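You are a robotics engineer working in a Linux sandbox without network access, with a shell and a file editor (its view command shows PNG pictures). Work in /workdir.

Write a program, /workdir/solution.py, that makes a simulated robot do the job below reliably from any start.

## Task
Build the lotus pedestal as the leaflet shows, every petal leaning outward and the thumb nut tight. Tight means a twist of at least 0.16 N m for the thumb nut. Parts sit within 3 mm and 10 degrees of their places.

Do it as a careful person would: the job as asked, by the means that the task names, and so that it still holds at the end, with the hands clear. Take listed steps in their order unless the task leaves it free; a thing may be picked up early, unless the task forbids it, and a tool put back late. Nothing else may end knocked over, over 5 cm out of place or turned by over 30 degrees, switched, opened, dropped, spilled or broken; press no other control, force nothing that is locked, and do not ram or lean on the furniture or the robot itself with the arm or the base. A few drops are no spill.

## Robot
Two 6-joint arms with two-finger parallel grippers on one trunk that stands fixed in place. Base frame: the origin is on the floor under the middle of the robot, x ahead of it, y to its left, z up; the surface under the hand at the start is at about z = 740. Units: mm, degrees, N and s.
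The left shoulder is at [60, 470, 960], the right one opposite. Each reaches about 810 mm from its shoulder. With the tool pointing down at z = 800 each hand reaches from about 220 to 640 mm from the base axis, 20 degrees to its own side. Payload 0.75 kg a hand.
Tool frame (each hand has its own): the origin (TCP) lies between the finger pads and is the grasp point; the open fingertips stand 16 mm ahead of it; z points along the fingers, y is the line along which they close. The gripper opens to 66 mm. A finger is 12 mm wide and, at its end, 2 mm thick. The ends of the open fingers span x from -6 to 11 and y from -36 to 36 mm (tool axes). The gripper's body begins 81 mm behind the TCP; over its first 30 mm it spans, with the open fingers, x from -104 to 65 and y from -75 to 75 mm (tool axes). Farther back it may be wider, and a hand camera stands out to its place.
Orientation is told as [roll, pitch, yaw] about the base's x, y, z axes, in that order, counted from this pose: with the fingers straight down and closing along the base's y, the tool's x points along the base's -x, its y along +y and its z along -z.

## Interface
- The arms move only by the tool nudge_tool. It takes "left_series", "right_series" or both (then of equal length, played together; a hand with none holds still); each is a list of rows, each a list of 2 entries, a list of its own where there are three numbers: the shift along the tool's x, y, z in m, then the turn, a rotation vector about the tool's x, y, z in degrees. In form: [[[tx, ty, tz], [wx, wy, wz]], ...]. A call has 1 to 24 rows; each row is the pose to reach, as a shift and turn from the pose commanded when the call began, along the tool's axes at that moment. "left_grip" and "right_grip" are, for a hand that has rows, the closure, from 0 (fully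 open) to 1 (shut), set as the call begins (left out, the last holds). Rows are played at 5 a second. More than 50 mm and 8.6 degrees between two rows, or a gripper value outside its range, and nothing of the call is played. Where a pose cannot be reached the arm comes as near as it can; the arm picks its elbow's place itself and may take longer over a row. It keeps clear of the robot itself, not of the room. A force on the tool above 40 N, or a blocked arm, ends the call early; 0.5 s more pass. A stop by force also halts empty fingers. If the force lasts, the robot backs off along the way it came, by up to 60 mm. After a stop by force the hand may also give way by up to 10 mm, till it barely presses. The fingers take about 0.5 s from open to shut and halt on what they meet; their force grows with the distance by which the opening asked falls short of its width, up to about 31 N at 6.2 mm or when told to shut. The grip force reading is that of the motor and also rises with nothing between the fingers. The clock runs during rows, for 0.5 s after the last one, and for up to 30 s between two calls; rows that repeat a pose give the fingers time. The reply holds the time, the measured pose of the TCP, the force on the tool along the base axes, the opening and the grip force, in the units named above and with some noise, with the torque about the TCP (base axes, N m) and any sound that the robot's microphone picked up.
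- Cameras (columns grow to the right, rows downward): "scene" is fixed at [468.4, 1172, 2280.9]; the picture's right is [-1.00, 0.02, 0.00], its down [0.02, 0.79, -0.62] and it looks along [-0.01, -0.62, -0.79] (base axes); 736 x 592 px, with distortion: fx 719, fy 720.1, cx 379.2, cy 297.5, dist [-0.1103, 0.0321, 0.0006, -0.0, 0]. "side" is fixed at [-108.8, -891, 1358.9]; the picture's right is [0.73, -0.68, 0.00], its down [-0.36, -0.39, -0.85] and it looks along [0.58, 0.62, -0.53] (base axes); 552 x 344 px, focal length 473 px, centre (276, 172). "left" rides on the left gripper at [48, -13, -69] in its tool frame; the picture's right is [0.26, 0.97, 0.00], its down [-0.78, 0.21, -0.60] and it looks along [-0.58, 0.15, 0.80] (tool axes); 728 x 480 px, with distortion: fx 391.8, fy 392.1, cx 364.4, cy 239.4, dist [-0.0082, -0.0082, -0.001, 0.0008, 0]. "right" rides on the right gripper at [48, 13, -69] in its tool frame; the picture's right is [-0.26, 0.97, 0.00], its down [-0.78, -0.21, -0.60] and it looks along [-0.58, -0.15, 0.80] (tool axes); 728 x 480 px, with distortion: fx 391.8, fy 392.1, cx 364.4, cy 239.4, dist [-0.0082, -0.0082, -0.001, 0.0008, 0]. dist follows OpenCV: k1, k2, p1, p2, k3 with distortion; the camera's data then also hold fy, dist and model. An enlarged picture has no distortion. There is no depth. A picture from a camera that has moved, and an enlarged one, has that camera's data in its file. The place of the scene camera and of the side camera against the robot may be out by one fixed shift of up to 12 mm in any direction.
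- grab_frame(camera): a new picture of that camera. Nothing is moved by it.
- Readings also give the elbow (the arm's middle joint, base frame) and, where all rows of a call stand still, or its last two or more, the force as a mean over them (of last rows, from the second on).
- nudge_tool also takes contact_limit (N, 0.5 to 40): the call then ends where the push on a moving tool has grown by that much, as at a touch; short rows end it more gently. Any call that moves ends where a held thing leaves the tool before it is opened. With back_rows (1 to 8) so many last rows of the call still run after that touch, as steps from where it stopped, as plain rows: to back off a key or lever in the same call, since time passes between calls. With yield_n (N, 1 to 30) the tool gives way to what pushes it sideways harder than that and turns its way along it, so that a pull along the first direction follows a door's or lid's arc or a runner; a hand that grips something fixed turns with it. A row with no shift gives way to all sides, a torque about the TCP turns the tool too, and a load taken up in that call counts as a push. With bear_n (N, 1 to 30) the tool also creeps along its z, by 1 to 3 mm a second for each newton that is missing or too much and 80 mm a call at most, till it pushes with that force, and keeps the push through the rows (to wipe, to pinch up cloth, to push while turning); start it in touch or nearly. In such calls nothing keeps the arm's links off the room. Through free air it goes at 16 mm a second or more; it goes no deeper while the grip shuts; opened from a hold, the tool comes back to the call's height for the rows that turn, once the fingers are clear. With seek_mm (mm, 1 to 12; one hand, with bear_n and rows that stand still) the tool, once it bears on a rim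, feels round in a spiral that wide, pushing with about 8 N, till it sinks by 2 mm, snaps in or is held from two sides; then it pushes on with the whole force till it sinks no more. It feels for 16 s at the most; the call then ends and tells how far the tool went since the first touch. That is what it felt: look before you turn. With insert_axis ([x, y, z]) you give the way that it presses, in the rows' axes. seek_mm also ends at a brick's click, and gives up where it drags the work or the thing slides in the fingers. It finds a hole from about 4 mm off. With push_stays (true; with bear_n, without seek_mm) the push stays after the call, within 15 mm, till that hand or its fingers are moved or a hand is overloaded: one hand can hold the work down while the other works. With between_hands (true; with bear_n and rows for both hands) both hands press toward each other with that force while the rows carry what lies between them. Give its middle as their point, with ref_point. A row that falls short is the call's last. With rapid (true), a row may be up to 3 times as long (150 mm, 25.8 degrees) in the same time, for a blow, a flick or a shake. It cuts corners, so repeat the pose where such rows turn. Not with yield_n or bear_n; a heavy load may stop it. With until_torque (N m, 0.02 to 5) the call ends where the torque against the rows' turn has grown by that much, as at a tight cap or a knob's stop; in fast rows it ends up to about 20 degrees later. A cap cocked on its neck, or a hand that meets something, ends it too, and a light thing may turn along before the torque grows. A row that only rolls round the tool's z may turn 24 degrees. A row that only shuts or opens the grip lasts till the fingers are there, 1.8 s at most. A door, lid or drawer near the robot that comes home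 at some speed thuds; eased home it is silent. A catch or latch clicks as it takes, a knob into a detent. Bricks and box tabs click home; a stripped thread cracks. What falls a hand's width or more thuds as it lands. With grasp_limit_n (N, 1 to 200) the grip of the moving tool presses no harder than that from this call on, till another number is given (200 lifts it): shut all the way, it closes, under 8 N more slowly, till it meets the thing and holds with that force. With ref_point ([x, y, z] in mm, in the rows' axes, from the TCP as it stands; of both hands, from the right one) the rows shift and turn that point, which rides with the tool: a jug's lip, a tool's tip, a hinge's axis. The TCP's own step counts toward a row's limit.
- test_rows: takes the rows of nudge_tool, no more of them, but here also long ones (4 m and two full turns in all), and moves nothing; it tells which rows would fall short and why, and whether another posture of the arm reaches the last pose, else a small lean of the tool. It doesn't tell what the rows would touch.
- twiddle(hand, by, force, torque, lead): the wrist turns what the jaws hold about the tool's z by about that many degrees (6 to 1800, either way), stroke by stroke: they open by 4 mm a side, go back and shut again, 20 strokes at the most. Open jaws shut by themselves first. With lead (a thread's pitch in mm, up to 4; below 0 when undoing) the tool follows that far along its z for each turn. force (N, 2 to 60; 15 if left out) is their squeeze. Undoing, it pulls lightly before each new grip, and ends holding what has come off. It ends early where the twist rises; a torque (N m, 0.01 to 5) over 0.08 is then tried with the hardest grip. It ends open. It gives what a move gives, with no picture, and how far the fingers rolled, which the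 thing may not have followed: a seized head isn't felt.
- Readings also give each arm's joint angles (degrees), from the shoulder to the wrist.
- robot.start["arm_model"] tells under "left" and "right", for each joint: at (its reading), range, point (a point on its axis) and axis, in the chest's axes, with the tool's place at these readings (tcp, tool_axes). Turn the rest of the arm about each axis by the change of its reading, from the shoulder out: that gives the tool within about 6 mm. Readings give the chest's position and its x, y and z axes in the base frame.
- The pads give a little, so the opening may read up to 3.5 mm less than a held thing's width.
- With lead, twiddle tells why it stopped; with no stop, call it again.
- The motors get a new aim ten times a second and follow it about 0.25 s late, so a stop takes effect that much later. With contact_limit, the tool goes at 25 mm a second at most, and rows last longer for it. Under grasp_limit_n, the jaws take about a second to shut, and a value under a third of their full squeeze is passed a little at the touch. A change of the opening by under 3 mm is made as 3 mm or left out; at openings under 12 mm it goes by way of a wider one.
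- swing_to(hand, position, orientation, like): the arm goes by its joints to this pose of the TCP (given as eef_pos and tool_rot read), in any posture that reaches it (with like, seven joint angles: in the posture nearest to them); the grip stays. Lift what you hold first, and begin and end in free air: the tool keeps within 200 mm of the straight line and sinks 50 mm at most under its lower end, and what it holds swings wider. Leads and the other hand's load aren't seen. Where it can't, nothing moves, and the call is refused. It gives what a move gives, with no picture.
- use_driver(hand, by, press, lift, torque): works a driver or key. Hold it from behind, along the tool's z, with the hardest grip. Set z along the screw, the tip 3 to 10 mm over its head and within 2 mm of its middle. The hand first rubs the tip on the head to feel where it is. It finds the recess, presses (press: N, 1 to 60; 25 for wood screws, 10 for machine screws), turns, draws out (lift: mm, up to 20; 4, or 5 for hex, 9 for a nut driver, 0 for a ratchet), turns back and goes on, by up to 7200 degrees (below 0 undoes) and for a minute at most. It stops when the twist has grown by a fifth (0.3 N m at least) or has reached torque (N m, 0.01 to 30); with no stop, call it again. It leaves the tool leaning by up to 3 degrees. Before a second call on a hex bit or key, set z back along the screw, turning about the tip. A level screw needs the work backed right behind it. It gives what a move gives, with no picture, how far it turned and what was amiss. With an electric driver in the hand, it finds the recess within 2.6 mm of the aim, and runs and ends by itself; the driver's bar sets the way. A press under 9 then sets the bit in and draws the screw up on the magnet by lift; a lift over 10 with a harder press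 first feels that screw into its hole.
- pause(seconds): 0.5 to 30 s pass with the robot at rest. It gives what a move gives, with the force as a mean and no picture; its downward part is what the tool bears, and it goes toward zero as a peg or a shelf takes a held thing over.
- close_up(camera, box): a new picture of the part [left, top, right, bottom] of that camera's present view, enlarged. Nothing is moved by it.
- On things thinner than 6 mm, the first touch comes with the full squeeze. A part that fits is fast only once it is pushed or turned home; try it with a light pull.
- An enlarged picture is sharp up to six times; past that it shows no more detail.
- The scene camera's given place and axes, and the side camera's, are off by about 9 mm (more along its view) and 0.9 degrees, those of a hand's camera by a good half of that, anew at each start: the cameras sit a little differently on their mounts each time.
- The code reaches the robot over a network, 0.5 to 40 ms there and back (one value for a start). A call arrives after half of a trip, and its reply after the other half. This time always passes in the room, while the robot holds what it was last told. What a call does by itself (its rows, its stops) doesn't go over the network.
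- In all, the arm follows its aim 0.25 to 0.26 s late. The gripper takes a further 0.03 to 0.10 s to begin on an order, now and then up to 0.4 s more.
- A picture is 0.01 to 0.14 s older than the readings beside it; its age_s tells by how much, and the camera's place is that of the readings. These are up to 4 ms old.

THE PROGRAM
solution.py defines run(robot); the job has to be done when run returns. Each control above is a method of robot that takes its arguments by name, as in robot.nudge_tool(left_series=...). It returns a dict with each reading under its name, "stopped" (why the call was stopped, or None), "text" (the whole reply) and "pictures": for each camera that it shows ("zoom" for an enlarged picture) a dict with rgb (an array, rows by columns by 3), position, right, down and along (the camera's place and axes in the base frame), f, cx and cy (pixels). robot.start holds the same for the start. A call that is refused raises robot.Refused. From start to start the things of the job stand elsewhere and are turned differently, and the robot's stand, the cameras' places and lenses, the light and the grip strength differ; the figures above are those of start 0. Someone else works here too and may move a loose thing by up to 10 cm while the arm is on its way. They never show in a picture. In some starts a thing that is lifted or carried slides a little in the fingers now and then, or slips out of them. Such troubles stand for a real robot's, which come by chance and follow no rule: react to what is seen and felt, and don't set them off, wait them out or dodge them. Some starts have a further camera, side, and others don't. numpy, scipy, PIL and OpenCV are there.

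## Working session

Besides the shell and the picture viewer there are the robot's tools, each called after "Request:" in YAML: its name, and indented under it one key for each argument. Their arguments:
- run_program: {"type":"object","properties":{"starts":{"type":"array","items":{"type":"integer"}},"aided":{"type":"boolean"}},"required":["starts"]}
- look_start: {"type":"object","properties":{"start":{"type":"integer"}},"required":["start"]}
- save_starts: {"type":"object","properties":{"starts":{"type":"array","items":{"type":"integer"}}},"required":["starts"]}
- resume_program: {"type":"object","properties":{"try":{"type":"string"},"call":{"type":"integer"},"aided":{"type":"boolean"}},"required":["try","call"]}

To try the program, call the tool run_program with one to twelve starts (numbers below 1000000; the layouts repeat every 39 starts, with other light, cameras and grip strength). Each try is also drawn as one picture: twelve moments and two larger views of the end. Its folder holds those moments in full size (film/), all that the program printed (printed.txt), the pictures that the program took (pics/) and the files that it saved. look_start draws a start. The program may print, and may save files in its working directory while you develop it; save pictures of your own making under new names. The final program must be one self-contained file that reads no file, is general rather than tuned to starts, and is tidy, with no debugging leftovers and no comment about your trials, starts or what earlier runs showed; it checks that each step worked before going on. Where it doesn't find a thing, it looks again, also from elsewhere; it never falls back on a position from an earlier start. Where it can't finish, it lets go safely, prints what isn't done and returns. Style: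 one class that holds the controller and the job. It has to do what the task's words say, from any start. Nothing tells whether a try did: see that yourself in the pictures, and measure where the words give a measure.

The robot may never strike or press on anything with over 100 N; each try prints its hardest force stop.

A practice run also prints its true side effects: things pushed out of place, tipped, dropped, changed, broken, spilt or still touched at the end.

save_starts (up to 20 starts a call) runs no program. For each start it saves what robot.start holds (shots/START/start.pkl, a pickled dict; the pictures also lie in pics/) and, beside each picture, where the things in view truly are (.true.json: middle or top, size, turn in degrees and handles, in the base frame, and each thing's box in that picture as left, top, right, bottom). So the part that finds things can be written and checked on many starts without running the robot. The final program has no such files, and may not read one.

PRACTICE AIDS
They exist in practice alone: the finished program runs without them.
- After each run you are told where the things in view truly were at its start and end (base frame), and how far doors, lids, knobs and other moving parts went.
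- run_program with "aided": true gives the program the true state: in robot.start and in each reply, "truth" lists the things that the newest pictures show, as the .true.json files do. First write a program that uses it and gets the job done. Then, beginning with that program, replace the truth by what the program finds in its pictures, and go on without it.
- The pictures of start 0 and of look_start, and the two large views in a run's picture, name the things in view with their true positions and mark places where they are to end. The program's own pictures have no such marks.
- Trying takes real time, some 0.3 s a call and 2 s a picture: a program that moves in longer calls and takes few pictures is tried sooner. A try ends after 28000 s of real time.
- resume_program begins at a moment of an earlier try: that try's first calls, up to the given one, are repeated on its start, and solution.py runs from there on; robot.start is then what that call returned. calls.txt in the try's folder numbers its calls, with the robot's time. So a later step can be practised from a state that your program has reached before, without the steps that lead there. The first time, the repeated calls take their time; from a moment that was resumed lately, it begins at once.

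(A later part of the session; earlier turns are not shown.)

```bash
cd /workdir && cat src/d_vision.py src/d_zpush.py src/e_arm.py
```

```text
# ---------------------------------------------------------------- pictures

def make_view(picture):
    """A picture without distortion, with the camera pose that the robot reports for it."""
    rgb, f = np.ascontiguousarray(picture["rgb"]), picture["f"]
    if "dist" in picture:
        lens = np.array([[f, 0, picture["cx"]], [0, picture["fy"], picture["cy"]], [0, 0, 1]])
        plain = lens.copy()
        plain[1, 1] = f
        rgb = cv2.undistort(rgb, lens, np.array(picture["dist"], float), None, plain)
    pose = frame(picture["position"], picture["along"], picture["right"])
    return Record(smooth=cv2.GaussianBlur(rgb.astype(np.float32), (0, 0), 1.0), f=f, pose=pose, reported=pose,
                  middle=np.array([picture["cx"], picture["cy"]]), size=np.array(rgb.shape[1::-1]),
                  covers=[], slopes=None, error=1.2)


def project(view, points):
    local = carry(inverse(view.pose), points)
    return view.middle + view.f * local[..., :2] / np.maximum(local[..., 2:], 1.0)


def on_level(view, pixels, height):
    """Where the rays through these pixels meet a level plane."""
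    pixels = np.asarray(pixels, float)
    rays = np.concatenate([(pixels - view.middle) / view.f, np.ones_like(pixels[..., :1])], -1)
    rays = rays @ view.pose[:3, :3].T
    eye = view.pose[:3, 3]
    return eye + rays * (height - eye[2]) / np.minimum(rays[..., 2:], -1e-3)


def inside(view, pixels, margin=2):
    return ((pixels > margin) & (pixels < view.size - 1 - margin)).all(-1)


def hidden(view, points, bodies):
    """Which points lie behind any of the (shape, pose) bodies."""
    eye = view.pose[:3, 3]
    rays = (points - eye).astype(np.float32)
    limit = 1 + 0.35 / np.linalg.norm(rays, axis=1)[:, None]
    covered = np.zeros(len(points), bool)
    pixels = project(view, points)
    for shape, pose in bodies:
        corners = carry(pose, shape.points)
        flat = project(view, corners)
        near = ~covered & ((pixels >= flat.min(0)) & (pixels <= flat.max(0))).all(1)
        if not near.any():
            continue
        faces = shape.faces[shape.normals @ carry(inverse(pose), eye) > shape.levels]
        a, b, c = (corners - eye)[faces.T].transpose(0, 2, 1)
        duals = cross(b, c), cross(c, a), cross(a, b)
        volume = np.minimum((duals[0] * a).sum(0), -1e-9)
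        u, v, w = (rays[near] @ (dual / volume).astype(np.float32) for dual in duals)
        covered[near] = ((np.minimum(np.minimum(u, v), w) >= 0) & (u + v + w > limit[near])).any(1)
    return covered


def edge_points(view, shape, pose, others=(), most=260):
    """Points on the shape's visible edges, with their pixels and outward normals there."""
    edges, rim = shown_edges(shape, carry(inverse(pose), view.pose[:3, 3]))
    corners = carry(pose, shape.points)
    keep = ((corners - view.pose[:3, 3]) @ view.pose[:3, 2] > 8)[edges].all(1)
    edges, rim = edges[keep], rim[keep]
    flat = project(view, corners)
    run = flat[edges[:, 1]] - flat[edges[:, 0]]
    length = np.maximum(np.linalg.norm(run, axis=1), 1e-6)
    counted = np.minimum(length, view.size[0])
    whole = counted.sum() + 1e-6
    counted *= ((flat[edges].max(1) > 0) & (flat[edges].min(1) < view.size)).all(1)
    total = np.cumsum(counted)
    spacing = max(3.0, counted.sum() / (2 * most))
    marks = np.arange(1.0, counted.sum(), spacing)
    index = np.searchsorted(total, marks)
    part = (1 - (total[index] - marks) / counted[index])[:, None]
    points = corners[edges[index, 0]] * (1 - part) + corners[edges[index, 1]] * part
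    pixels = project(view, points)
    keep = inside(view, pixels)
    keep[keep] = ~hidden(view, points[keep], [*view.covers, *others, (shape, pose)])
    index = index[keep]
    normals = np.c_[-run[index, 1], run[index, 0]] / length[index, None]
    return Record(points=points[keep], pixels=pixels[keep], normals=normals, rim=rim[index],
                  length=len(index) * spacing, share=len(index) * spacing / whole,
                  edges=edges[index], part=part[keep])


def edges_across(view, marks, reach, tint=None):
    """Offsets and weights of the likeliest edges that cross each mark's normal.

    With a tint, a rim counts less where what lies inside it has another colour.
    """
    steps = np.arange(-reach, reach + 1)
    line = marks.pixels[:, None] + marks.normals[:, None] * np.arange(-reach - 4, reach + 5)[None, :, None]
    along = (marks.normals[:, ::-1] * [1, -1])[:, None]
    colours = sum(cv2.remap(view.smooth, (line + along * k).astype(np.float32), None, cv2.INTER_LINEAR,
                            borderMode=cv2.BORDER_REPLICATE) for k in (-2, 0, 2)) / 3
    slope = colours[:, 2:] - colours[:, :-2]
    hue = slope - colours[:, 1:-1] * (slope.sum(2) / (colours[:, 1:-1].sum(2) + 30))[..., None]
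    size = np.sqrt((slope ** 2).sum(2) + 4 * (hue ** 2).sum(2))
    left, here, right = size[:, 2:-4], size[:, 3:-3], size[:, 4:-2]
    contrast = here / (colours[:, 4:-4].mean(2) + 25)
    weight = np.where((here >= left) & (here > right), np.clip((contrast - 0.04) / 0.2, 0, 1), 0)
    weight = weight * np.sqrt(here / (cv2.dilate(here, np.ones((1, 9), np.uint8)) + 1e-6))
    if tint is not None:
        inner, outer = tint(colours[:, 1:-7]), tint(colours[:, 7:-1])
        weight = np.where(marks.rim[:, None], weight * (0.1 + 0.9 * inner) * (1 - 0.3 * outer), weight)
    offset = steps + (right - left) / np.maximum(4 * here - 2 * (left + right), 1e-6)
    best = np.argsort(-weight * np.exp(-(steps / reach) ** 2), axis=1)[:, :4]
    return np.take_along_axis(offset, best, 1), np.take_along_axis(weight, best, 1)


def pixel_rates(view, marks, origin):
    """Pixels along the marks' normals for each mm and degree of a step about origin."""
    local = carry(inverse(view.pose), marks.points)
    pull = np.c_[marks.normals, -(marks.normals * local[:, :2]).sum(1) / local[:, 2]] * view.f / local[:, 2:]
    pull = pull @ view.pose[:3, :3].T
    return np.c_[pull, np.radians(cross((marks.points - origin).T, pull.T).T)]


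def oriented_edges(view):
    """For eight directions: how near each place is to an edge that faces that way (half size)."""
    logs = np.log(cv2.resize(view.smooth, None, fx=0.5, fy=0.5, interpolation=cv2.INTER_AREA) + 25)
    layers = np.dstack([logs.mean(2), 2 * (logs[..., 0] - logs[..., 1]), logs[..., 1] - logs[..., 2]])
    dx, dy = (cv2.Sobel(layers, cv2.CV_32F, *order, scale=0.25) for order in ((1, 0), (0, 1)))
    sizes = [np.sqrt(((dx * np.float32(np.cos(a)) + dy * np.float32(np.sin(a))) ** 2).sum(2))
             for a in np.arange(8) * np.pi / 8]
    maps = []
    for k in range(8):
        clear = np.clip((sizes[k] - 1.5 * sizes[(k + 4) % 8] - 0.03) / 0.2, 0, 1)
        wide = cv2.GaussianBlur(cv2.dilate(clear, np.ones((3, 3), np.uint8)), (0, 0), 1.2)
        maps.append(np.pad(wide - cv2.blur(wide, (21, 21)) / 2, 81))
    return maps


def slide(view, shape, pose, reach, others=(), level=False):
    """The pose, moved by up to reach mm to where its edges match best, and that match.

    It moves across the line of sight or, with level, at its own height.
    """
    marks = edge_points(view, shape, pose, others, most=110)
    if len(marks.points) < 12:
        return pose, 0.0
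    if view.slopes is None:
        view.slopes = oriented_edges(view)
    middle = marks.points.mean(0)
    scale = view.f / carry(inverse(view.pose), middle)[2]
    r = int(np.clip(reach * scale / 2, 2, 80))
    kinds = np.round(np.arctan2(marks.normals[:, 1], marks.normals[:, 0]) * 8 / np.pi).astype(int) % 8
    score = np.zeros((2 * r + 1, 2 * r + 1), np.float32)
    for (column, row), k in zip(((marks.pixels + 0.5) / 2).astype(int) + 81, kinds):
        score += view.slopes[k][row - r:row + r + 1, column - r:column + r + 1]
    row, column = np.unravel_index(score.argmax(), score.shape)
    pixels = np.array([column - r, row - r]) * 2
    way = view.pose[:3, :2] @ (pixels / scale)
    if level:
        way = on_level(view, project(view, middle) + pixels, middle[2]) - middle
    return shift(way) @ pose, float(score.max() / len(kinds))


def fit(view, shape, pose, slack, others=(), tint=None, reaches=(16, 8, 4), expected=None):
    """Draws the shape's edges onto the picture's: the pose, and the share of edges that bear it out.

    slack is how far the pose may be from the expected one: six standard deviations (mm and
    degrees along the base axes), or their covariance.
    """
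    expected = pose if expected is None else expected
    slack = np.asarray(slack, float)
    prior = np.linalg.inv(np.diag(slack ** 2) if slack.ndim == 1 else slack)
    for reach in reaches:
        marks = edge_points(view, shape, pose, others, most=260 if reach < 6 else 150)
        count = len(marks.points)
        if count < 12:
            return Record(pose=pose, support=0.0, count=count, length=0.0, share=0.0, spread=np.linalg.inv(prior))
        offsets, weights = edges_across(view, marks, reach, tint)
        rates = pixel_rates(view, marks, pose[:3, 3])
        drift, step = step_between(expected, pose), np.zeros(6)
        for sigma in np.geomspace(reach / 2, max(reach / 7, 0.7), 7):
            miss = offsets - (rates @ step)[:, None]
            belief = weights * np.exp(-0.5 * (miss / sigma) ** 2)
            belief /= belief.sum(1, keepdims=True) + 0.15
            trust = min(1.0, 100 / count) / max(sigma, 1.0) ** 2
            stiffness = trust * (rates.T * belief.sum(1)) @ rates + prior
            step += np.linalg.solve(stiffness, trust * rates.T @ (belief * miss).sum(1) - prior @ (drift + step))
        pose = moved(pose, step)
    miss = offsets - (rates @ step)[:, None]
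    allowed = max(1.2, 0.3 * view.f / norm(marks.points.mean(0) - view.pose[:3, 3]))
    hits = (np.minimum(2 * weights, 1) * np.exp(-0.5 * (miss / allowed) ** 2)).max(1)
    return Record(pose=pose, support=float(hits.mean()), count=count, length=marks.length, share=marks.share,
                  spread=np.linalg.inv(stiffness))


# ---------------------------------------------------------------- telling things apart

ON_A_LEVEL = [8, 8, 1.2, 0.6, 0.6, 12]
ANYHOW = [8, 8, 8, 14, 14, 14]
CELL = 4.0


def is_one_of(thing, things):
    return any(thing is other for other in things)


def middle_of(thing):
    return carry(thing.pose, thing.kind.solid.middle)


def corners_of(kind, pose):
    return carry(pose, kind.shape.points)


def rested(kind, pose, level):
    """The pose, lowered or raised until the part rests on that level."""
    return shift(Z * (level - corners_of(kind, pose)[:, 2].min())) @ pose


def lies_level(thing):
    """Whether a thing lies as on a bare top: a petal on its back, any other part upright."""
    axis = -(thing.pose @ thing.kind.blade)[:3, 0] if is_one_of(thing.kind, PETALS) else thing.pose[:3, 2]
    return angle_between(axis, Z) < 3.5


def stands(thing):
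    """Whether a thing is a petal that stands in a rack."""
    return is_one_of(thing.kind, PETALS) and angle_between(thing.pose[:3, 2], Z) < 15 and thing.pose[2, 3] > TABLE + 12


def slack_of(thing):
    return [3, 3, 1.2, 0.5, 0.5, 4] if lies_level(thing) else [3, 3, 3, 5, 5, 5]


def usual_attitudes(kind):
    if is_one_of(kind, PETALS):
        return [frame([0, 0, 0], heading(yaw), -Z) @ inverse(kind.blade) for yaw in range(0, 360, 15)]
    return [turn(Z * yaw) for yaw in range(0, max(kind.period, 1), 10)]


def odd_attitudes(kind):
    """How a part may lean on others or lie after a fall."""
    if is_one_of(kind, PETALS):
        tilts = [heading(way) * tilt for tilt in (25, 50, 75) for way in range(0, 360, 60 if tilt < 40 else 45)]
        return [turn(tilt) @ flat for tilt in tilts + [X * 180] for flat in usual_attitudes(kind)[::2]]
    return [turn(X * 180) @ usual for usual in usual_attitudes(kind)] + [
        turn(heading(way) * tilt) for tilt in (25, 90, 155) for way in range(0, 360, 30)]


def doubt_of(view, shape, pose, share=1.0):
    """How far a view may misplace a shape: by a share of its camera's error, and more along the line of sight."""
    sight = np.r_[pose[:3, 3] - view.pose[:3, 3], 0, 0, 0] / max(np.ptp(shape.points, axis=0).max() / 1.3, 50)
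    return np.diag(np.repeat([view.error, 1.0], 3) * share) ** 2 + np.outer(sight, sight)


def fit_across(views, kind, pose, slack, others, leeway=5.0):
    """Fits a part in each view in turn, from up to leeway mm off, and then in all of them together."""
    def counts(found):
        return found.support > 0.45 and (found.share > 0.15 or found.length > 1000)

    expected, prior, single = pose, np.diag(np.power(slack, -2.0)), len(views) == 1
    for view in views:
        reach = int(np.clip(leeway * view.f / norm(pose[:3, 3] - view.pose[:3, 3]), 8, 40))
        found = fit(view, kind.shape, pose, slack, others, kind.tint, (reach, reach * 2 // 3, reach // 3 + 2, 4))
        if counts(found):
            pose, slack = found.pose, found.spread + doubt_of(view, kind.shape, pose)
    doubts = [doubt_of(view, kind.shape, pose, 0.15 if single else 1.0) for view in views]
    checks = [fit(view, kind.shape, pose, doubt, others, kind.tint, (4,) if single else (9, 4))
              for view, doubt in zip(views, doubts)]
    stiffness, pull = prior, prior @ step_between(pose, expected)
    for check, weight in zip(checks, np.linalg.inv(doubts)):
        if counts(check):
            stiffness = stiffness + weight - weight @ check.spread @ weight
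            pull = pull + weight @ step_between(pose, check.pose)
    pose = moved(pose, np.linalg.solve(stiffness, pull))
    sight, sunk = pose[:3, 3] - views[0].pose[:3, 3], TABLE - 2.5 - corners_of(kind, pose)[:, 2].min()
    shares = np.array([check.share for check in checks]) + 1e-6
    return Record(kind=kind, pose=shift(sight * max(sunk, 0) / min(sight[2], -30)) @ pose, length=checks[0].length,
                  share=shares.max(), support=float(shares ** 2 @ [check.support for check in checks] / (shares ** 2).sum()))


def best_match(views, guesses, reach, others, possible=bool, tried=5):
    """The (kind, pose, slack) guess that explains most of the edges about it, fitted."""
    slid = [(*slide(views[0], kind.shape, pose, reach or kind.solid.radius * 0.7 + 6, others, level=True), kind, slack)
            for kind, pose, slack in guesses]
    slid.sort(key=lambda entry: -entry[1])
    chosen = [entry for index, entry in enumerate(slid)
              if sum(earlier[2] is entry[2] for earlier in slid[:index]) < tried and entry[1] > 0.45 * slid[0][1]]
    fits = [fit_across(views, kind, pose, slack, others) for pose, _, kind, slack in chosen]
    return next(filter(possible, sorted(fits, key=merit, reverse=True)), None)


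def merit(found):
    return (found.support - 0.5) * np.sqrt(found.length) if found else -np.inf


def identify(views, pixel, kinds, others, possible, level=TABLE, reach=None):
    """What shows at a pixel of the first view, or None."""
    def guesses(attitudes, slack, lift):
        for kind in kinds:
            for attitude in attitudes(kind):
                pose = rested(kind, attitude, level + lift)
                middle = carry(pose, kind.solid.middle)
                yield kind, shift(on_level(views[0], pixel, middle[2]) - middle) @ pose, slack

    found = best_match(views, guesses(usual_attitudes, ON_A_LEVEL, 0), reach, others, possible)
    if found and found.support > 0.5 and is_one_of(found.kind, PETALS):
        freed = fit_across(views, found.kind, found.pose, ANYHOW, others)
        found = freed if freed.support > found.support + 0.04 and possible(freed) else found
    if reach is None and not (found and found.support > 0.8):
        odd = best_match(views, guesses(odd_attitudes, ANYHOW, 2), reach, others, possible, tried=12)
        found = odd if odd and merit(odd) > merit(found) * 1.2 else found
    return found if found and found.support > 0.6 and found.share > 0.25 else None


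def footprint(size, yaw):
    """A rectangle of that size, turned by yaw, on a square of map cells."""
    steps = np.arange(-30, 31) * CELL
    local = np.dstack(np.meshgrid(steps, steps, indexing="ij")) @ about_z(yaw)[:2, :2]
    return np.clip((np.array(size) / 2 - np.abs(local)).min(2) / CELL + 0.5, 0, 1) * CELL ** 2


def outline_of_table(views):
    """The ranges of x and y that the green top covers, along its own sides, and its yaw."""
    cells = np.dstack([*np.meshgrid(np.arange(150, 900, 3.0), np.arange(-900, 900, 3.0)), np.full((600, 250), TABLE)])
    green = np.zeros(cells.shape[:2], np.uint8)
    for view in views:
        mask = cv2.morphologyEx((greenness(view.smooth) > 0.5).astype(np.uint8), cv2.MORPH_OPEN, np.ones((7, 7)))
        green |= cv2.remap(mask, project(view, cells).astype(np.float32), None, cv2.INTER_NEAREST)
    _, labels, sizes, _ = cv2.connectedComponentsWithStats(green)
    points = cells[(labels > 0) & (sizes[labels, 4] > 2000)]
    yaw = min(np.arange(-12, 12.1, 0.25), key=lambda angle: np.ptp(np.percentile(points @ heading(angle), [0.3, 99.7])))
    return np.percentile(points @ about_z(yaw)[:, :2], [0.2, 99.8], axis=0).T, yaw


# ---------------------------------------------------------------- pushing things about
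# Places in the plane are complex numbers here, and angles are in radians.

PUSHER = 6.0


def flat(points):
    return np.asarray(points) @ [1, 1j, 0]


def room_map(obstacles, origin, heights=(0,)):
    """A function that tells the least gap to the obstacles, at these heights over the origin, for tables of places."""
    ticks = np.arange(-110, 111) * 3.0
    cells = origin + np.stack(np.meshgrid(ticks, ticks, heights), -1).reshape(-1, 3)
    gaps = np.min([distances(*body, cells) for body in obstacles], axis=0).reshape(221, 221, -1).min(2).astype(np.float32)

    def room(places):
        index = np.ascontiguousarray((places - flat(origin)) / 3 + 110 + 110j, np.complex64)
        return cv2.remap(gaps, index[..., None].view(np.float32), None, cv2.INTER_LINEAR, None, cv2.BORDER_REPLICATE)
    return room


def give_way(middle, spin, point, normal, force, depth):
    """Where flat things end up when a force drives a point of theirs that deep along the normal."""
    lever = point - middle
    twist = (lever.conj() * force).imag / 16 ** 2
    amount = np.maximum(depth, 0) / np.maximum(((force + 1j * lever * twist) * normal.conj()).real, 0.5)
    return middle + amount * force, spin + amount * twist


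def sweeps(corners, yaw):
    """Rows of places along straight lines that run into these corners from all sides."""
    ways = np.exp(1j * np.radians(np.arange(0, 360, 15) + yaw))[:, None]
    local = (corners - corners.mean()) / ways
    asides = np.linspace(local.imag.min(1), local.imag.max(1), 13).T[..., None]
    beside = np.abs(local.imag[:, None] - asides) < PUSHER + 5
    starts = np.where(beside, local.real[:, None], 0).min(2, keepdims=True) - PUSHER - 7 + 1j * asides
    return (corners.mean() + (starts + np.arange(0, 184, 4)) * ways[..., None]).reshape(24 * 13, -1)


def pushed(thing, touched, room, tips, friction):
    """How a thing slides and turns before fingertips that pass through each row of places, and how hard it jams."""
    start, inward = flat(middle_of(thing)), np.exp(2j * np.pi * np.arange(36) / 36)[None]
    outline, bumper = (corners[(corners[:, None] * inward.conj()).real.argmin(0)][None] - start
                       for corners in (flat(corners_of(thing.kind, thing.pose)), touched))
    middle, spin = np.full((len(tips), 1), start), np.zeros((len(tips), 1))
    ways, stages = tips[:, 1:2] - tips[:, :1], []
    slack = min(room(start + outline).min(), 0)
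    for tip in tips.T[:, :, None]:
        for _ in range(3):
            turning = np.exp(1j * spin)
            depths = PUSHER + ((tip - middle - bumper * turning) * (inward * turning).conj()).real
            normal = inward[0, depths.argmin(1)][:, None] * turning
            force = normal * np.exp(1j * np.clip(np.angle(ways / normal), -friction, friction))
            middle, spin = give_way(middle, spin, tip + PUSHER * normal, normal, force, depths.min(1, keepdims=True))
            rim = middle + outline * np.exp(1j * spin)
            point = np.take_along_axis(rim, room(rim).argmin(1)[:, None], 1)
            normal = np.exp(1j * np.angle(sum(room(point + way) * way for way in (1, -1, 1j, -1j))))
            jam = slack - room(point)
            middle, spin = give_way(middle, spin, point, normal, normal, jam)
        stages.append((middle[:, 0], spin[:, 0], jam[:, 0]))
    middles, spins, jams = np.array(stages).transpose(1, 2, 0)
    return middles, spins.real, np.maximum.accumulate(jams.real, axis=1)


def ease_of_grip(thing, middles, spins, low, high, shoulder):
    """Roughly the gap that a hand has to grip a thing so moved, from maps of room for fingertips and palm."""
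    petal = is_one_of(thing.kind, PETALS)
    half = (max(thing.kind.outline[1]) if petal else thing.kind.grip[0] / 2) + 4
    ease = -np.inf
    for skew in (0, 0.5, -0.5) if petal else np.arange(6) * np.pi / 6:
        across = np.exp(1j * (np.angle(flat(thing.pose[:3, 1])) + spins + skew))
        for lean in across * np.array([0.6j, -0.6j, 0])[:, None, None]:
            gaps = [low(middles + lean * 15 + across * half * sign) for sign in (1, -1)]
            gaps += [(high(middles + lean * 85 + across * 75 * sign) - 22) / 2 for sign in (1, -1)]
            gaps += [(high(middles + lean * 200) - 45) / 3, (585 - abs(middles + lean * 200 - flat(shoulder))) / 3]
            ease = np.maximum(ease, np.minimum(np.min(gaps, axis=0), 20) - 3 * (petal and skew != 0))
    return ease


# ---------------------------------------------------------------- arm kinematics
# side is 1 for the left arm and -1 for the right one; joints are the six that move.

UPPER_ARM, ELBOW_OFFSET, FOREARM, HAND = 305.9, 11.24, 300.0, 199.9
LOWEST = np.array([-100, -60, 19, -170, 10, -171.0])
HIGHEST = np.array([130, 69.4, 150, 170, 121, 171.0])


def shoulder_of(side):
    return np.array([60.0, 470.0 * side, 960.0])


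def about_z(angle):
    c, s = np.cos(np.radians(angle)), np.sin(np.radians(angle))
    return np.array([[c, -s, 0], [s, c, 0], [0, 0, 1.0]])


def about_y(angle):
    c, s = np.cos(np.radians(angle)), np.sin(np.radians(angle))
    return np.array([[c, 0, s], [0, 1.0, 0], [-s, 0, c]])


def elbow_of(side, joints):
    return shoulder_of(side) + UPPER_ARM * heading(-side * joints[0], 90 - joints[1] - ELBOW_OFFSET)


def tool_of(side, joints):
    forearm = about_z(-side * joints[0]) @ about_y(joints[1] + joints[2])
    pose = np.eye(4)
    pose[:3, :3] = forearm @ about_z(-side * joints[3]) @ about_y(joints[4]) @ about_z(-side * joints[5])
    pose[:3, 3] = elbow_of(side, joints) + FOREARM * forearm[:, 2] + HAND * pose[:3, 2]
    return pose


def joints_of(side, pose):
    """The joints for a tool pose with the wrist bent forward, or None beyond the arm's length."""
    wrist = pose[:3, 3] - HAND * pose[:3, 2] - shoulder_of(side)
    cosine = (wrist @ wrist - UPPER_ARM ** 2 - FOREARM ** 2) / (2 * UPPER_ARM * FOREARM)
    if abs(cosine) > 1:
        return None
    bend = np.arccos(cosine)
    lean = np.arctan2(norm(wrist[:2]), wrist[2]) - np.arctan2(FOREARM * np.sin(bend), UPPER_ARM + FOREARM * cosine)
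    lean, bend, swing = np.degrees(lean), np.degrees(bend), bearing(wrist)
    r = (about_z(swing) @ about_y(lean + bend)).T @ pose[:3, :3]
    return np.array([-side * swing, lean - ELBOW_OFFSET, bend + ELBOW_OFFSET, -side * bearing(r[:2, 2]),
                     np.degrees(np.arccos(np.clip(r[2, 2], -1, 1))), -side * bearing([-r[2, 0], r[2, 1]])])


def stretch_left(side, wrists, lowest):
    """How much farther out low places of the wrist could lie, with the shoulder's joint at its lowest."""
    wrists = wrists - shoulder_of(side)
    elbow = UPPER_ARM * heading(lowest + ELBOW_OFFSET)
    return FOREARM - np.hypot(np.hypot(wrists[:, 0], wrists[:, 1]) - elbow[1], wrists[:, 2] - elbow[0])


def reading_pose(position, rotation):
    roll, pitch, yaw = rotation
    return shift(position) @ turn(Z * yaw) @ turn(Y * pitch) @ turn(X * roll) @ turn(Y * 180)


def usual_lag(side, joints):
    """How far a command leads each joint at rest: after it moved up (row 0) and down (row 1).

    Friction and sag grow with the levers on which the weights of the elbow, the wrist and the tool bear on a joint.
    """
    def heights(joints):
        tool = tool_of(side, joints)
        return np.array([elbow_of(side, joints)[2], tool[2, 3] - HAND * tool[2, 2], tool[2, 3]])

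    levers = (heights(joints) - [heights(joints + step) for step in np.eye(6)]) / np.radians(100)
    lag = np.array([[0.2, 0.35, 0.12, 0.17, 0.19, 0.26], [-0.14, -0.78, -0.15, -0.16, -0.27, -0.17]])
    lag[:, 1] -= np.array([[0.075, 0.034, 0.054], [0.235, 0.148, 0.131]]) @ levers[1]
    lag[1, 2] -= levers[2] @ [0, 0.21, 0.014]
    lag[:, 3:5] -= levers[3:5, 2] * [0.24, 0.115]
    return lag
```

```bash
cd /workdir && cat src/f_control.py src/g_calib.py
```

```text
# ---------------------------------------------------------------- the robot at work

class LotusBuilder:
    """Drives both arms, keeps track of what is on the table, and builds the pedestal."""

    def __init__(self, robot):
        self.robot = robot
        self.arms = {side: Record(name=name, side=side, offsets=np.zeros(6), mount=np.eye(4), way=np.zeros(6, int),
                                  learnt_lag=np.zeros((2, 6)), lens=robot.start["pictures"][name], load=None)
                     for name, side in (("left", 1), ("right", -1))}
        self.things = []
        self.fixtures, self.mirages = [], []
        self.base = self.table = self.table_size = None
        self.searches, self.setbacks, self.twist, self.clock = 0, 0, 0.0, 0.0
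        self.dice = np.random.default_rng(1)
        self.take_in(robot.start)
        for arm in self.arms.values():
            self.lose_aim(arm)

    # ------------------------------------------------------------ readings

    def take_in(self, reply):
        """Keeps the readings; the tool's pose refines the coarser joint angles."""
        self.clock = reply["time_s"]
        for arm in self.arms.values():
            joints = np.delete(np.array(reply[f"{arm.name}_joint angles"], float), 2)
            pose = reading_pose(reply[f"{arm.name}_eef_pos"], reply[f"{arm.name}_tool_rot"])
            arm.read = least_squares(lambda q: np.r_[step_between(pose, tool_of(arm.side, q)), 2 * (q - joints)],
                                     joints, rounds=1)
            arm.width, arm.moment = reply[f"{arm.name}_width"], reply[f"{arm.name}_moment"][2]
            arm.bearing = reply[f"{arm.name}_ft_force"][2]
            if arm.load and arm.width < 0.4 * arm.load.width:
                arm.load = None
        return reply

    def joints(self, arm):
        return arm.read + arm.offsets

    def tool(self, arm):
        return tool_of(arm.side, self.joints(arm))

    def other(self, arm):
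        return self.arms[-arm.side]

    def reach(self, arm, pose):
        """The joints that truly put the tool at the pose, or None."""
        joints = joints_of(arm.side, pose)
        if joints is None or (joints - arm.offsets < LOWEST).any() or (joints - arm.offsets > HIGHEST).any():
            return None
        return joints

    # ------------------------------------------------------------ moving

    def lag(self, arm, read, way):
        return (usual_lag(arm.side, read) + arm.learnt_lag)[way, np.arange(6)]

    def lose_aim(self, arm):
        """After a stop, the commanded joints can only be guessed."""
        arm.aim = arm.read + usual_lag(arm.side, arm.read).mean(0)
        arm.anchored = False

    def anchor(self, arm):
        """Makes the commanded joints known again, by a swing to where the arm is."""
        pose = tool_of(arm.side, arm.aim)
        r = (pose @ turn(Y * 180))[:3, :3]
        rotation = [bearing([r[2, 2], r[2, 1]]), -float(np.degrees(np.arcsin(r[2, 0]))), bearing(r[:2, 0])]
        try:
            self.take_in(self.robot.swing_to(hand=arm.name, position=pose[:3, 3].tolist(), orientation=rotation,
                                             like=np.insert(arm.aim, 2, 0).tolist()))
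            arm.anchored = True
        except self.robot.Refused:
            pass

    def play(self, aims, width=None, **options):
        """Plays rows of commanded joints, given for each side; False if the robot stopped short."""
        count = max(len(rows) for rows in aims.values())
        for side in aims if width is not None else ():
            options[f"{self.arms[side].name}_grip"] = float(np.clip(1 - width / 66, 0, 1))
        for first in range(0, count, 22):
            chunks = {side: [rows[min(k, len(rows) - 1)] for k in range(first, min(first + 22, count))]
                      for side, rows in aims.items()}
            for side, chunk in chunks.items():
                back = inverse(tool_of(side, self.arms[side].aim))
                steps = [back @ tool_of(side, joints) for joints in chunk]
                options[f"{self.arms[side].name}_series"] = [[(s[:3, 3] / 1000).tolist(), turn_of(s).tolist()]
                                                             for s in steps]
            reply = self.take_in(self.robot.nudge_tool(**options))
            if reply["stopped"] or "out of reach" in reply["text"]:
                for arm in self.arms.values():
                    self.lose_aim(arm)
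                return False
            for side, chunk in chunks.items():
                self.arms[side].aim = chunk[-1]
        return True

    def rows_for(self, arm, route, pace):
        """Commanded joints along a route of true joints, at up to pace mm a row, leading each joint's friction."""
        route = np.array([arm.read] + [joints - arm.offsets for joints in route])
        dense = subdivided(route, 3)
        poses = [tool_of(arm.side, joints) for joints in dense]
        steps = np.array([step_between(a, b) for a, b in zip(poses, poses[1:])])
        effort = np.maximum(np.linalg.norm(steps[:, :3], axis=1), 5.7 * np.linalg.norm(steps[:, 3:], axis=1))
        effort = np.r_[0, np.cumsum(np.maximum(effort, 3 * np.abs(np.diff(dense, axis=0)).max(1)) + 1e-6)]
        shares = np.r_[0.4, np.ones(int(max(effort[-1] / pace + 0.3, 0))), 0.3] if effort[-1] > 3 else np.ones(1)
        marks = np.cumsum(shares) / shares.sum() * effort[-1]
        rows, before, aim = [], arm.read, arm.aim
        for joints in np.array([np.interp(marks, effort, column) for column in dense.T]).T:
            moving = np.abs(joints - before) > 0.02
            arm.way = np.where(moving, joints < before, arm.way)
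            before = np.where(moving, joints, before)
            aim = np.where(moving, joints + self.lag(arm, joints, arm.way), aim)
            rows.append(aim)
        return self.within_limits(arm, rows)

    def within_limits(self, arm, rows):
        """The rows, with more between those that lie too far apart."""
        checked, waiting = [arm.aim], list(rows)
        while waiting:
            step = step_between(tool_of(arm.side, checked[-1]), tool_of(arm.side, waiting[0]))
            if norm(step[:3]) < 48.5 and norm(step[3:]) < 8.2:
                checked.append(waiting.pop(0))
            else:
                waiting.insert(0, (checked[-1] + waiting[0]) / 2)
        return checked[1:]

    def follow(self, routes, pace=42.0, free=True, **options):
        """Moves arms along routes of true joints; in free air, it learns how far each joint trails."""
        before = {side: self.arms[side].read for side in routes}
        done = self.play({side: self.rows_for(self.arms[side], route, pace) for side, route in routes.items()},
                         **options)
        for arm in [self.arms[side] for side in routes if done and free and self.arms[side].anchored]:
            surprise = np.clip(arm.aim - arm.read - self.lag(arm, arm.read, arm.way), -0.6, 0.6)
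            went = (arm.read - before[arm.side]) * (1 - 2 * arm.way) > 0.25
            arm.learnt_lag[arm.way, np.arange(6)] += 0.08 * surprise * went
        return done

    def line(self, arm, start, end):
        """Joints along the straight line between two tool poses, or None if it leaves the arm's reach."""
        step = step_between(start, end)
        parts = np.linspace(0, 1, 2 + int(max(norm(step[:3]) / 12, norm(step[3:]) / 5)))[1:]
        route = [self.reach(arm, moved(start, step * part)) for part in parts]
        if any(joints is None for joints in route) or (len(route) > 1 and np.abs(np.diff(route, axis=0)).max() > 40):
            return None
        return route

    def glide(self, arm, pose, pace=25.0, free=True, **options):
        """Moves the tool straight to the pose."""
        route = self.line(arm, self.tool(arm), pose)
        return route is not None and self.follow({arm.side: route}, pace, free, **options)

    def settle(self, arm, pose, point=(4, 0, 14), tolerance=0.9, tries=3):
        """Creeps until a point of the tool is where the pose puts it; tells how far off it stays."""
        goal = joints_of(arm.side, pose)
        for remaining in range(tries, -1, -1):
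            here = carry(self.tool(arm), point)
            miss = norm((here - carry(pose, point)) * [1, 1, 0.6])
            if miss < tolerance or not remaining or goal is None:
                return miss
            error = goal - self.joints(arm)
            effect = [norm(carry(tool_of(arm.side, self.joints(arm) + step), point) - here) for step in np.diag(error)]
            moving = (np.array(effect) > tolerance / 2) | (np.abs(error) > 0.8)
            way = np.where(moving, error < 0, arm.way)
            turned_back = arm.read + error + 0.85 * self.lag(arm, arm.read, way) + 0.15 * (arm.aim - arm.read)
            aim = np.where(way != arm.way, turned_back, arm.aim + 0.85 * error * moving)
            arm.way = way
            self.play({arm.side: self.within_limits(arm, [aim])})

    def touch_down(self, arm, pose):
        """Glides to a pose low over the table; tells by how much it had to be raised for the fingertips not to bear on it."""
        self.glide(arm, pose, 9, free=False)
        if arm.bearing < 9:
            return 0.0
        rise = np.clip(self.tool(arm)[2, 3] + 0.3 - pose[2, 3], 0, 4)
        self.glide(arm, shift(Z * rise) @ pose, 9, free=False)
        return rise

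    def grip(self, arm, width, force=200):
        """Opens or shuts the jaws to a width, with no more than that force; tells the width that they reached."""
        self.play({arm.side: [arm.aim]}, width, grasp_limit_n=force)
        return arm.width

    def strain(self, arm, joints):
        """A cost for postures near the joints' limits or with a twisted wrist."""
        read = joints - arm.offsets
        room = np.minimum(read - LOWEST, HIGHEST - read)
        return float((np.clip(1 - room / 22, 0, 1) ** 2).sum() + (read[3] / 150) ** 2 + (read[5] / 300) ** 2)

    def ranked(self, arm, options):
        """Those options whose tool pose is in reach, cheapest first, with the posture's strain counted in.

        After several setbacks in a row, chance has a say too, so that the same thing isn't tried over and over.
        """
        reached = [(option, self.reach(arm, option.pose)) for option in options]
        whim = np.clip(0.4 * (self.setbacks - 2), 0, 2)
        for option, joints in reached:
            option.cost += np.inf if joints is None else self.strain(arm, joints) + whim * self.dice.random()
        return sorted((option for option, joints in reached if joints is not None), key=lambda option: option.cost)

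    # ------------------------------------------------------------ keeping clear

    def hand_bodies(self, side, pose, width):
        return [(PALM_SOLIDS[side], pose)] + [(FINGER_SOLIDS[sign], pose @ shift(Y * sign * width / 2))
                                              for sign in (1, -1)]

    def arm_bodies(self, arm, joints, width=None):
        """The palm, the two fingers, the forearm and, unless a width is given, what the hand holds."""
        pose = tool_of(arm.side, joints)
        elbow = elbow_of(arm.side, joints)
        bodies = self.hand_bodies(arm.side, pose, arm.width if width is None else width)
        bodies.append((FOREARM_SOLID, frame(elbow, pose[:3, 3] - HAND * pose[:3, 2] - elbow, Z)))
        if arm.load and width is None:
            bodies.append((arm.load.kind.solid, pose @ arm.load.hold))
        return bodies

    def obstacles(self, arm=None, spare=()):
        """All but the table that is in an arm's way, leaving out the spared things."""
        bodies = self.fixtures + [(thing.kind.solid, thing.pose) for thing in self.things if not is_one_of(thing, spare)]
        return bodies + (self.arm_bodies(self.other(arm), self.joints(self.other(arm))) if arm else [])

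    def clearance(self, bodies, obstacles, enough=30.0, table=True):
        gap = enough
        for body in bodies:
            if table:
                gap = min(gap, (body[0].dots @ body[1][2, :3]).min() + body[1][2, 3] - TABLE)
            for obstacle in obstacles:
                gap = gap_between(body, obstacle, gap) if gap > 0 else gap
        return gap

    def room_for(self, arm, poses, width, obstacles, enough=10.0):
        """The least gap around a hand at these poses. Its body needs more, and its fingertips may meet the table."""
        gap = enough
        for pose in poses:
            joints = self.reach(arm, pose)
            if joints is None:
                return -np.inf
            palm, *fingers, forearm = self.arm_bodies(arm, joints, width)
            if self.clearance(fingers, []) < -1.0:
                return -1.0
            gap = self.clearance(fingers, obstacles, gap, table=False)
            gap = self.clearance([palm, forearm], obstacles, gap + 4) - 4 if gap > 0 else gap
            if gap <= 0:
                break
        return gap

    def route_is_clear(self, arm, route, obstacles, ends, margin):
        """Whether a route keeps a margin, which may shrink toward the gaps at its two ends."""
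        dense = subdivided(route, np.array([2.5, 2.5, 2.5, 5, 5, 8]))
        places = np.array([carry(tool_of(arm.side, joints), [[0, 0, 0], [0, 75, -90]]) for joints in dense])
        gone = np.r_[0, np.cumsum(np.linalg.norm(np.diff(places, axis=0), axis=2).max(1))] * margin / 150
        margins = np.minimum(margin, np.minimum(ends[0] + gone, ends[1] + gone[-1] - gone) - 3)
        order = np.argsort((np.arange(len(dense)) * 0.618) % 1)
        return all(self.clearance(self.arm_bodies(arm, dense[k]), obstacles, max(margins[k], 0) + 1) >= margins[k]
                   for k in order)

    def route_to(self, arm, goal):
        """A clear route of joints to the goal: direct, or by way of higher poses. None if there is none."""
        start, obstacles = self.joints(arm), self.obstacles(arm)
        ends = [self.clearance(self.arm_bodies(arm, joints), obstacles) for joints in (start, goal)]

        def exits(joints):
            pose = tool_of(arm.side, joints)
            toward = unit((shoulder_of(arm.side) - pose[:3, 3]) * [1, 1, 0])
            ways = [-70 * pose[:3, 2], 60 * Z + 15 * toward, 140 * Z + 50 * toward, 230 * Z + 110 * toward,
                    110 * Z - 25 * toward, 70 * Z + 90 * arm.side * Y]
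            found = [self.reach(arm, shift(way) @ pose) for way in ways]
            return [[]] + [[via] for via in found if via is not None and np.abs(via - joints).max() < 100]

        middles = [[], [np.r_[(start + goal)[0] / 2, -10, 95, (start + goal)[3] / 2, 70, (start + goal)[5] / 2]],
                   [np.r_[start[0], -10, 95, start[3:]], np.r_[goal[0], -10, 95, goal[3:]]]]
        routes = [np.array([start, *out, *middle, *into, goal])
                  for out in exits(start) for middle in middles for into in exits(goal)]
        routes.sort(key=lambda route: np.abs(np.diff(route, axis=0) * [5, 5, 5, 3, 3, 3]).max(1).sum() + 5 * len(route))
        return next((route[1:] for margin in (22, 10) for route in routes
                     if self.route_is_clear(arm, route, obstacles, ends, margin)), None)

    def edge_away(self, arm):
        """Moves a hemmed-in hand a short way, to where it has more room; False if it isn't or it can't."""
        here, obstacles = self.tool(arm), self.obstacles(arm)

        def gap(joints):
            return self.clearance(self.arm_bodies(arm, joints), obstacles, 45)

        now = gap(self.joints(arm))
        ways = [np.array(way) - 1.0 for way in np.ndindex(3, 3, 3) if way != (1, 1, 1) and now < 22]
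        lines = [self.line(arm, here, shift(unit(way) * far) @ here) for way in ways for far in (22, 55)]
        found = [(gap(line[-1]), line) for line in lines if line]
        for end, line in sorted(found, key=lambda entry: -entry[0]):
            if end > now + 5 and min(gap(joints) for joints in line) > min(now, 8) - 1.5:
                return self.follow({arm.side: line}, 18, False)
        return False

    def travel(self, arm, pose, **options):
        """Takes the tool to the pose by a clear route."""
        goal = self.reach(arm, pose)
        if goal is None or self.clearance(self.arm_bodies(arm, goal), self.obstacles(arm), 4) < 3:
            return False
        route = self.route_to(arm, goal)
        if route is None and self.edge_away(arm):
            route = self.route_to(arm, goal)
        if route is not None and not arm.anchored:
            self.anchor(arm)
        return route is not None and self.follow({arm.side: route}, 36.0 if arm.load else 45.0, **options)

    def bring(self, arm, pose, **options):
        """Travels to the pose; if need be, the other hand makes way first."""
        return self.travel(arm, pose, **options) or self.park(self.other(arm)) and self.travel(arm, pose, **options)

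    def park(self, arm):
        return self.travel(arm, frame([400, 400 * arm.side, 1020], -Z, heading(180 - 12 * arm.side)))

    # ------------------------------------------------------------ looking

    def place_view(self, view):
        """Gives a view its camera's true pose."""
        arm = self.arms[view.side]
        view.pose = (tool_of(arm.side, view.read + arm.offsets) @ inverse(tool_of(arm.side, view.read))
                     @ view.reported @ arm.mount)

    def covers(self, arm, pose=None, own=True):
        """The shapes of a hand that hide things from a camera."""
        pose = self.tool(arm) if pose is None else pose
        fingers = [(FINGER_COVERS[sign], pose @ shift(Y * sign * arm.width / 2)) for sign in (1, -1)]
        return fingers if own else fingers + [(PALM_COVERS[arm.side], pose)]

    def camera(self, arm, pose=None):
        """The view that the hand's camera has from a tool pose, without a picture."""
        pose = self.tool(arm) if pose is None else pose
        return Record(pose=pose @ camera_mount(arm.side) @ arm.mount, f=arm.lens["f"],
                      middle=np.array([arm.lens["cx"], arm.lens["cy"]]), size=np.array(arm.lens["rgb"].shape[1::-1]),
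                      covers=self.covers(arm, pose) + self.covers(self.other(arm), own=False))

    def look(self, arm, points=None, margin=8.0):
        """A picture from the hand's camera; given points, enlarged to them and margin mm around."""
        camera, box = self.camera(arm), None
        if points is not None:
            pixels = np.clip(project(camera, points), 0, camera.size)
            rim = margin * camera.f / norm(np.mean(points, axis=0) - camera.pose[:3, 3])
            share = max(((np.ptp(pixels, axis=0) + 2 * rim) / camera.size).max(), 0.2)
            if share < 0.85:
                half = camera.size * share / 2
                middle = np.clip((pixels.min(0) + pixels.max(0)) / 2, half, camera.size - half)
                box = [int(edge) for edge in np.r_[middle - half, middle + half]]
        if box:
            view = make_view(self.robot.close_up(camera=arm.name, box=box)["pictures"]["zoom"])
        else:
            view = make_view(self.robot.grab_frame(camera=arm.name)["pictures"][arm.name])
        view.side, view.read, view.covers = arm.side, arm.read, camera.covers
        self.place_view(view)
        return view

    def looking_pose(self, arm, target, azimuth, rise, distance, roll=0.0, row=130):
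        """The tool pose whose camera sees the target in that picture row, from that direction.

        Without roll, the camera is on top of the hand and the picture is level.
        """
        sight = -heading(azimuth, rise)
        camera = frame(target - distance * sight, sight, heading(azimuth + 90)) @ turn(Z * roll)
        tip = np.degrees(np.arctan((row - arm.lens["cy"]) / arm.lens["f"]))
        return camera @ turn(X * tip) @ inverse(camera_mount(arm.side) @ arm.mount)

    def look_at(self, arm, points, wishes, spare=(), frame_points=None):
        """Goes to see points from the best of the wished (cost, azimuth, rise, distance) places; a view or None."""
        target = np.mean(points, axis=0)
        other = self.other(arm)
        screens = self.shapes(spare) + self.covers(other, own=False)
        screens += [(other.load.kind.shape, self.tool(other) @ other.load.hold)] if other.load else []
        options = []
        for cost, azimuth, rise, distance in wishes:
            poses = [self.looking_pose(arm, target, azimuth, rise, distance, roll) for roll in range(-180, 180, 30)]
            blocked = hidden(self.camera(arm, poses[0]), points, screens).mean()
            options += [Record(cost=cost + 4 * blocked, pose=pose) for pose in poses]
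        options = self.ranked(arm, options)
        for option in options:
            option.cost += np.abs(self.reach(arm, option.pose) - self.joints(arm)).max() / 200
        obstacles = self.obstacles(arm)
        clear = (option.pose for option in sorted(options, key=lambda option: option.cost)
                 if self.room_for(arm, [option.pose], 66, obstacles, 16) >= 16)
        if any(self.travel(arm, pose, width=None if arm.load else 66) for pose in islice(clear, 6)):
            return self.look(arm, frame_points)
        return None

    def azimuth_of(self, arm, point):
        """The direction in which the arm's shoulder lies from a point."""
        return bearing(shoulder_of(arm.side) - point)

    # ------------------------------------------------------------ calibration

    def search_base(self, view, guess=None):
        """The base in a view whose camera may be well off."""
        if guess is None:
            starts = [upright([x, y, TABLE], yaw) for x in (390, 470) for y in (-80, 0, 80) for yaw in range(0, 60, 10)]
        else:
            starts = [moved(guess, np.r_[0, 0, 0, tilt, yaw]) for yaw in (0, -5, 5)
                      for tilt in ((0, 0), (4, 0), (-4, 0), (0, 4), (0, -4))]
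        slid = sorted((slide(view, BASE.shape, pose, 70, level=guess is None) for pose in starts), key=lambda s: -s[1])
        slack = [30, 30, 30, 5, 5, 6]
        fits = [fit(view, BASE.shape, pose, slack, tint=BASE.tint, reaches=(16, 12, 8, 4, 3)) for pose, _ in slid[:6]]
        return max(fits, key=lambda found: found.support * min(found.count, 150))

    def solve_calibration(self, sightings, guess):
        """Joint offsets and camera mounts that bring all sightings of the base to one upright pose."""
        doubt = np.array([1.5, 1, 1, 3.5, 3.5, 3.5, 4, 4, 4, 0.5, 0.5, 0.5] * 2)

        def misses(values):
            for arm, own in zip(self.arms.values(), values[3:].reshape(2, 12)):
                arm.offsets, arm.mount = own[:6], moved(np.eye(4), own[6:])
            base, rows = upright([*values[:2], TABLE], values[2]), []
            for view, seen, weight in sightings:
                self.place_view(view)
                step = step_between(base, view.pose @ seen)
                step[5] = wrap(step[5], 60)
                rows.append(weight @ step)
            return np.array(rows)

        values = np.r_[guess[:2, 3], bearing(guess[:2, 0]), np.zeros(24)]
        trust = np.ones(len(sightings))
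        for _ in range(3):
            values = least_squares(lambda v: np.r_[(misses(v) * trust[:, None]).ravel(), v[3:] / doubt], values, 1)
            sizes = np.linalg.norm(misses(values), axis=1)
            trust = 1 / np.sqrt(1 + (sizes / max(4, 2 * np.median(sizes))) ** 4)
        return upright([*values[:2], TABLE], values[2])

    def sight_base(self, arm, guess):
        """One sighting of the base for the calibration, or None."""
        view = self.look(arm)
        found = self.search_base(view, guess)
        if found.support < 0.6 and guess is not None:
            found = self.search_base(view)
        if found.support < 0.6 or found.count < 80:
            return None
        if guess is not None:
            found.pose = found.pose @ turn(Z * 60 * round(wrap(bearing(guess[:2, 0]) - bearing(found.pose[:2, 0])) / 60))
        weight = np.linalg.inv(np.linalg.cholesky(found.spread + np.diag([0.4, 0.4, 0.4, 0.1, 0.1, 0.1]) ** 2))
        view.smooth = view.slopes = None
        return view, inverse(view.pose) @ found.pose, weight

    def tour_base(self):
        """Sights the base from many postures of both arms; tells whether it stood still meanwhile."""
        postures = [(0, 62, 370, 0), (-25, 72, 350, 65), (-20, 50, 350, 125), (20, 45, 430, 60), (30, 42, 340, -20),
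                    (-15, 40, 420, -60), (20, 60, 350, -120), (0, 80, 370, -50)]
        sightings, guess = [], None
        for arm in self.arms.values():
            self.park(self.other(arm))
            for azimuth, rise, distance, roll in postures:
                target = np.array([420.0, 0, 810]) if guess is None else guess[:3, 3] + 75 * Z
                poses = (self.looking_pose(arm, target, self.azimuth_of(arm, target) + azimuth * arm.side, rise - less,
                                           distance + 2 * less, roll * arm.side, 150) for less in (0, 8, 16))
                sighting = any(self.travel(arm, pose) for pose in poses) and self.sight_base(arm, guess)
                if sighting:
                    sightings.append(sighting)
                    guess = self.solve_calibration(sightings, sighting[0].pose @ sighting[1] if guess is None else guess)
                    self.things = [Record(kind=BASE, pose=guess, seat=np.eye(4))]
        if any(sum(view.side == side for view, _, _ in sightings) < 5 for side in self.arms):
            return False
        first, seen, _ = sightings[0]
        arm = self.arms[first.side]
        self.park(self.other(arm))
        last = self.travel(arm, tool_of(arm.side, first.read + arm.offsets)) and self.sight_base(arm, guess)
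        change = step_between(first.pose @ seen, last[0].pose @ last[1]) if last else np.full(6, np.inf)
        return norm(change[:3]) < 6 and abs(wrap(change[5], 60)) < 2

    def calibrate(self):
        """Learns from views of the base where the hands and their cameras truly are."""
        for arm in self.arms.values():
            pose = self.tool(arm)
            self.glide(arm, shift(Z * max(1070 - pose[2, 3], 0)) @ pose)
            self.anchor(arm)
        self.fixtures = [(make_solid(block((520, 900), 900, (TABLE, 1010)), spacing=60), np.eye(4)),
                         (WALL_SOLID, shift([660, 0, TABLE]))]
        need(any(self.tour_base() for _ in range(4)), "the base isn't to be seen standing still")
        self.base = self.things[0]
```

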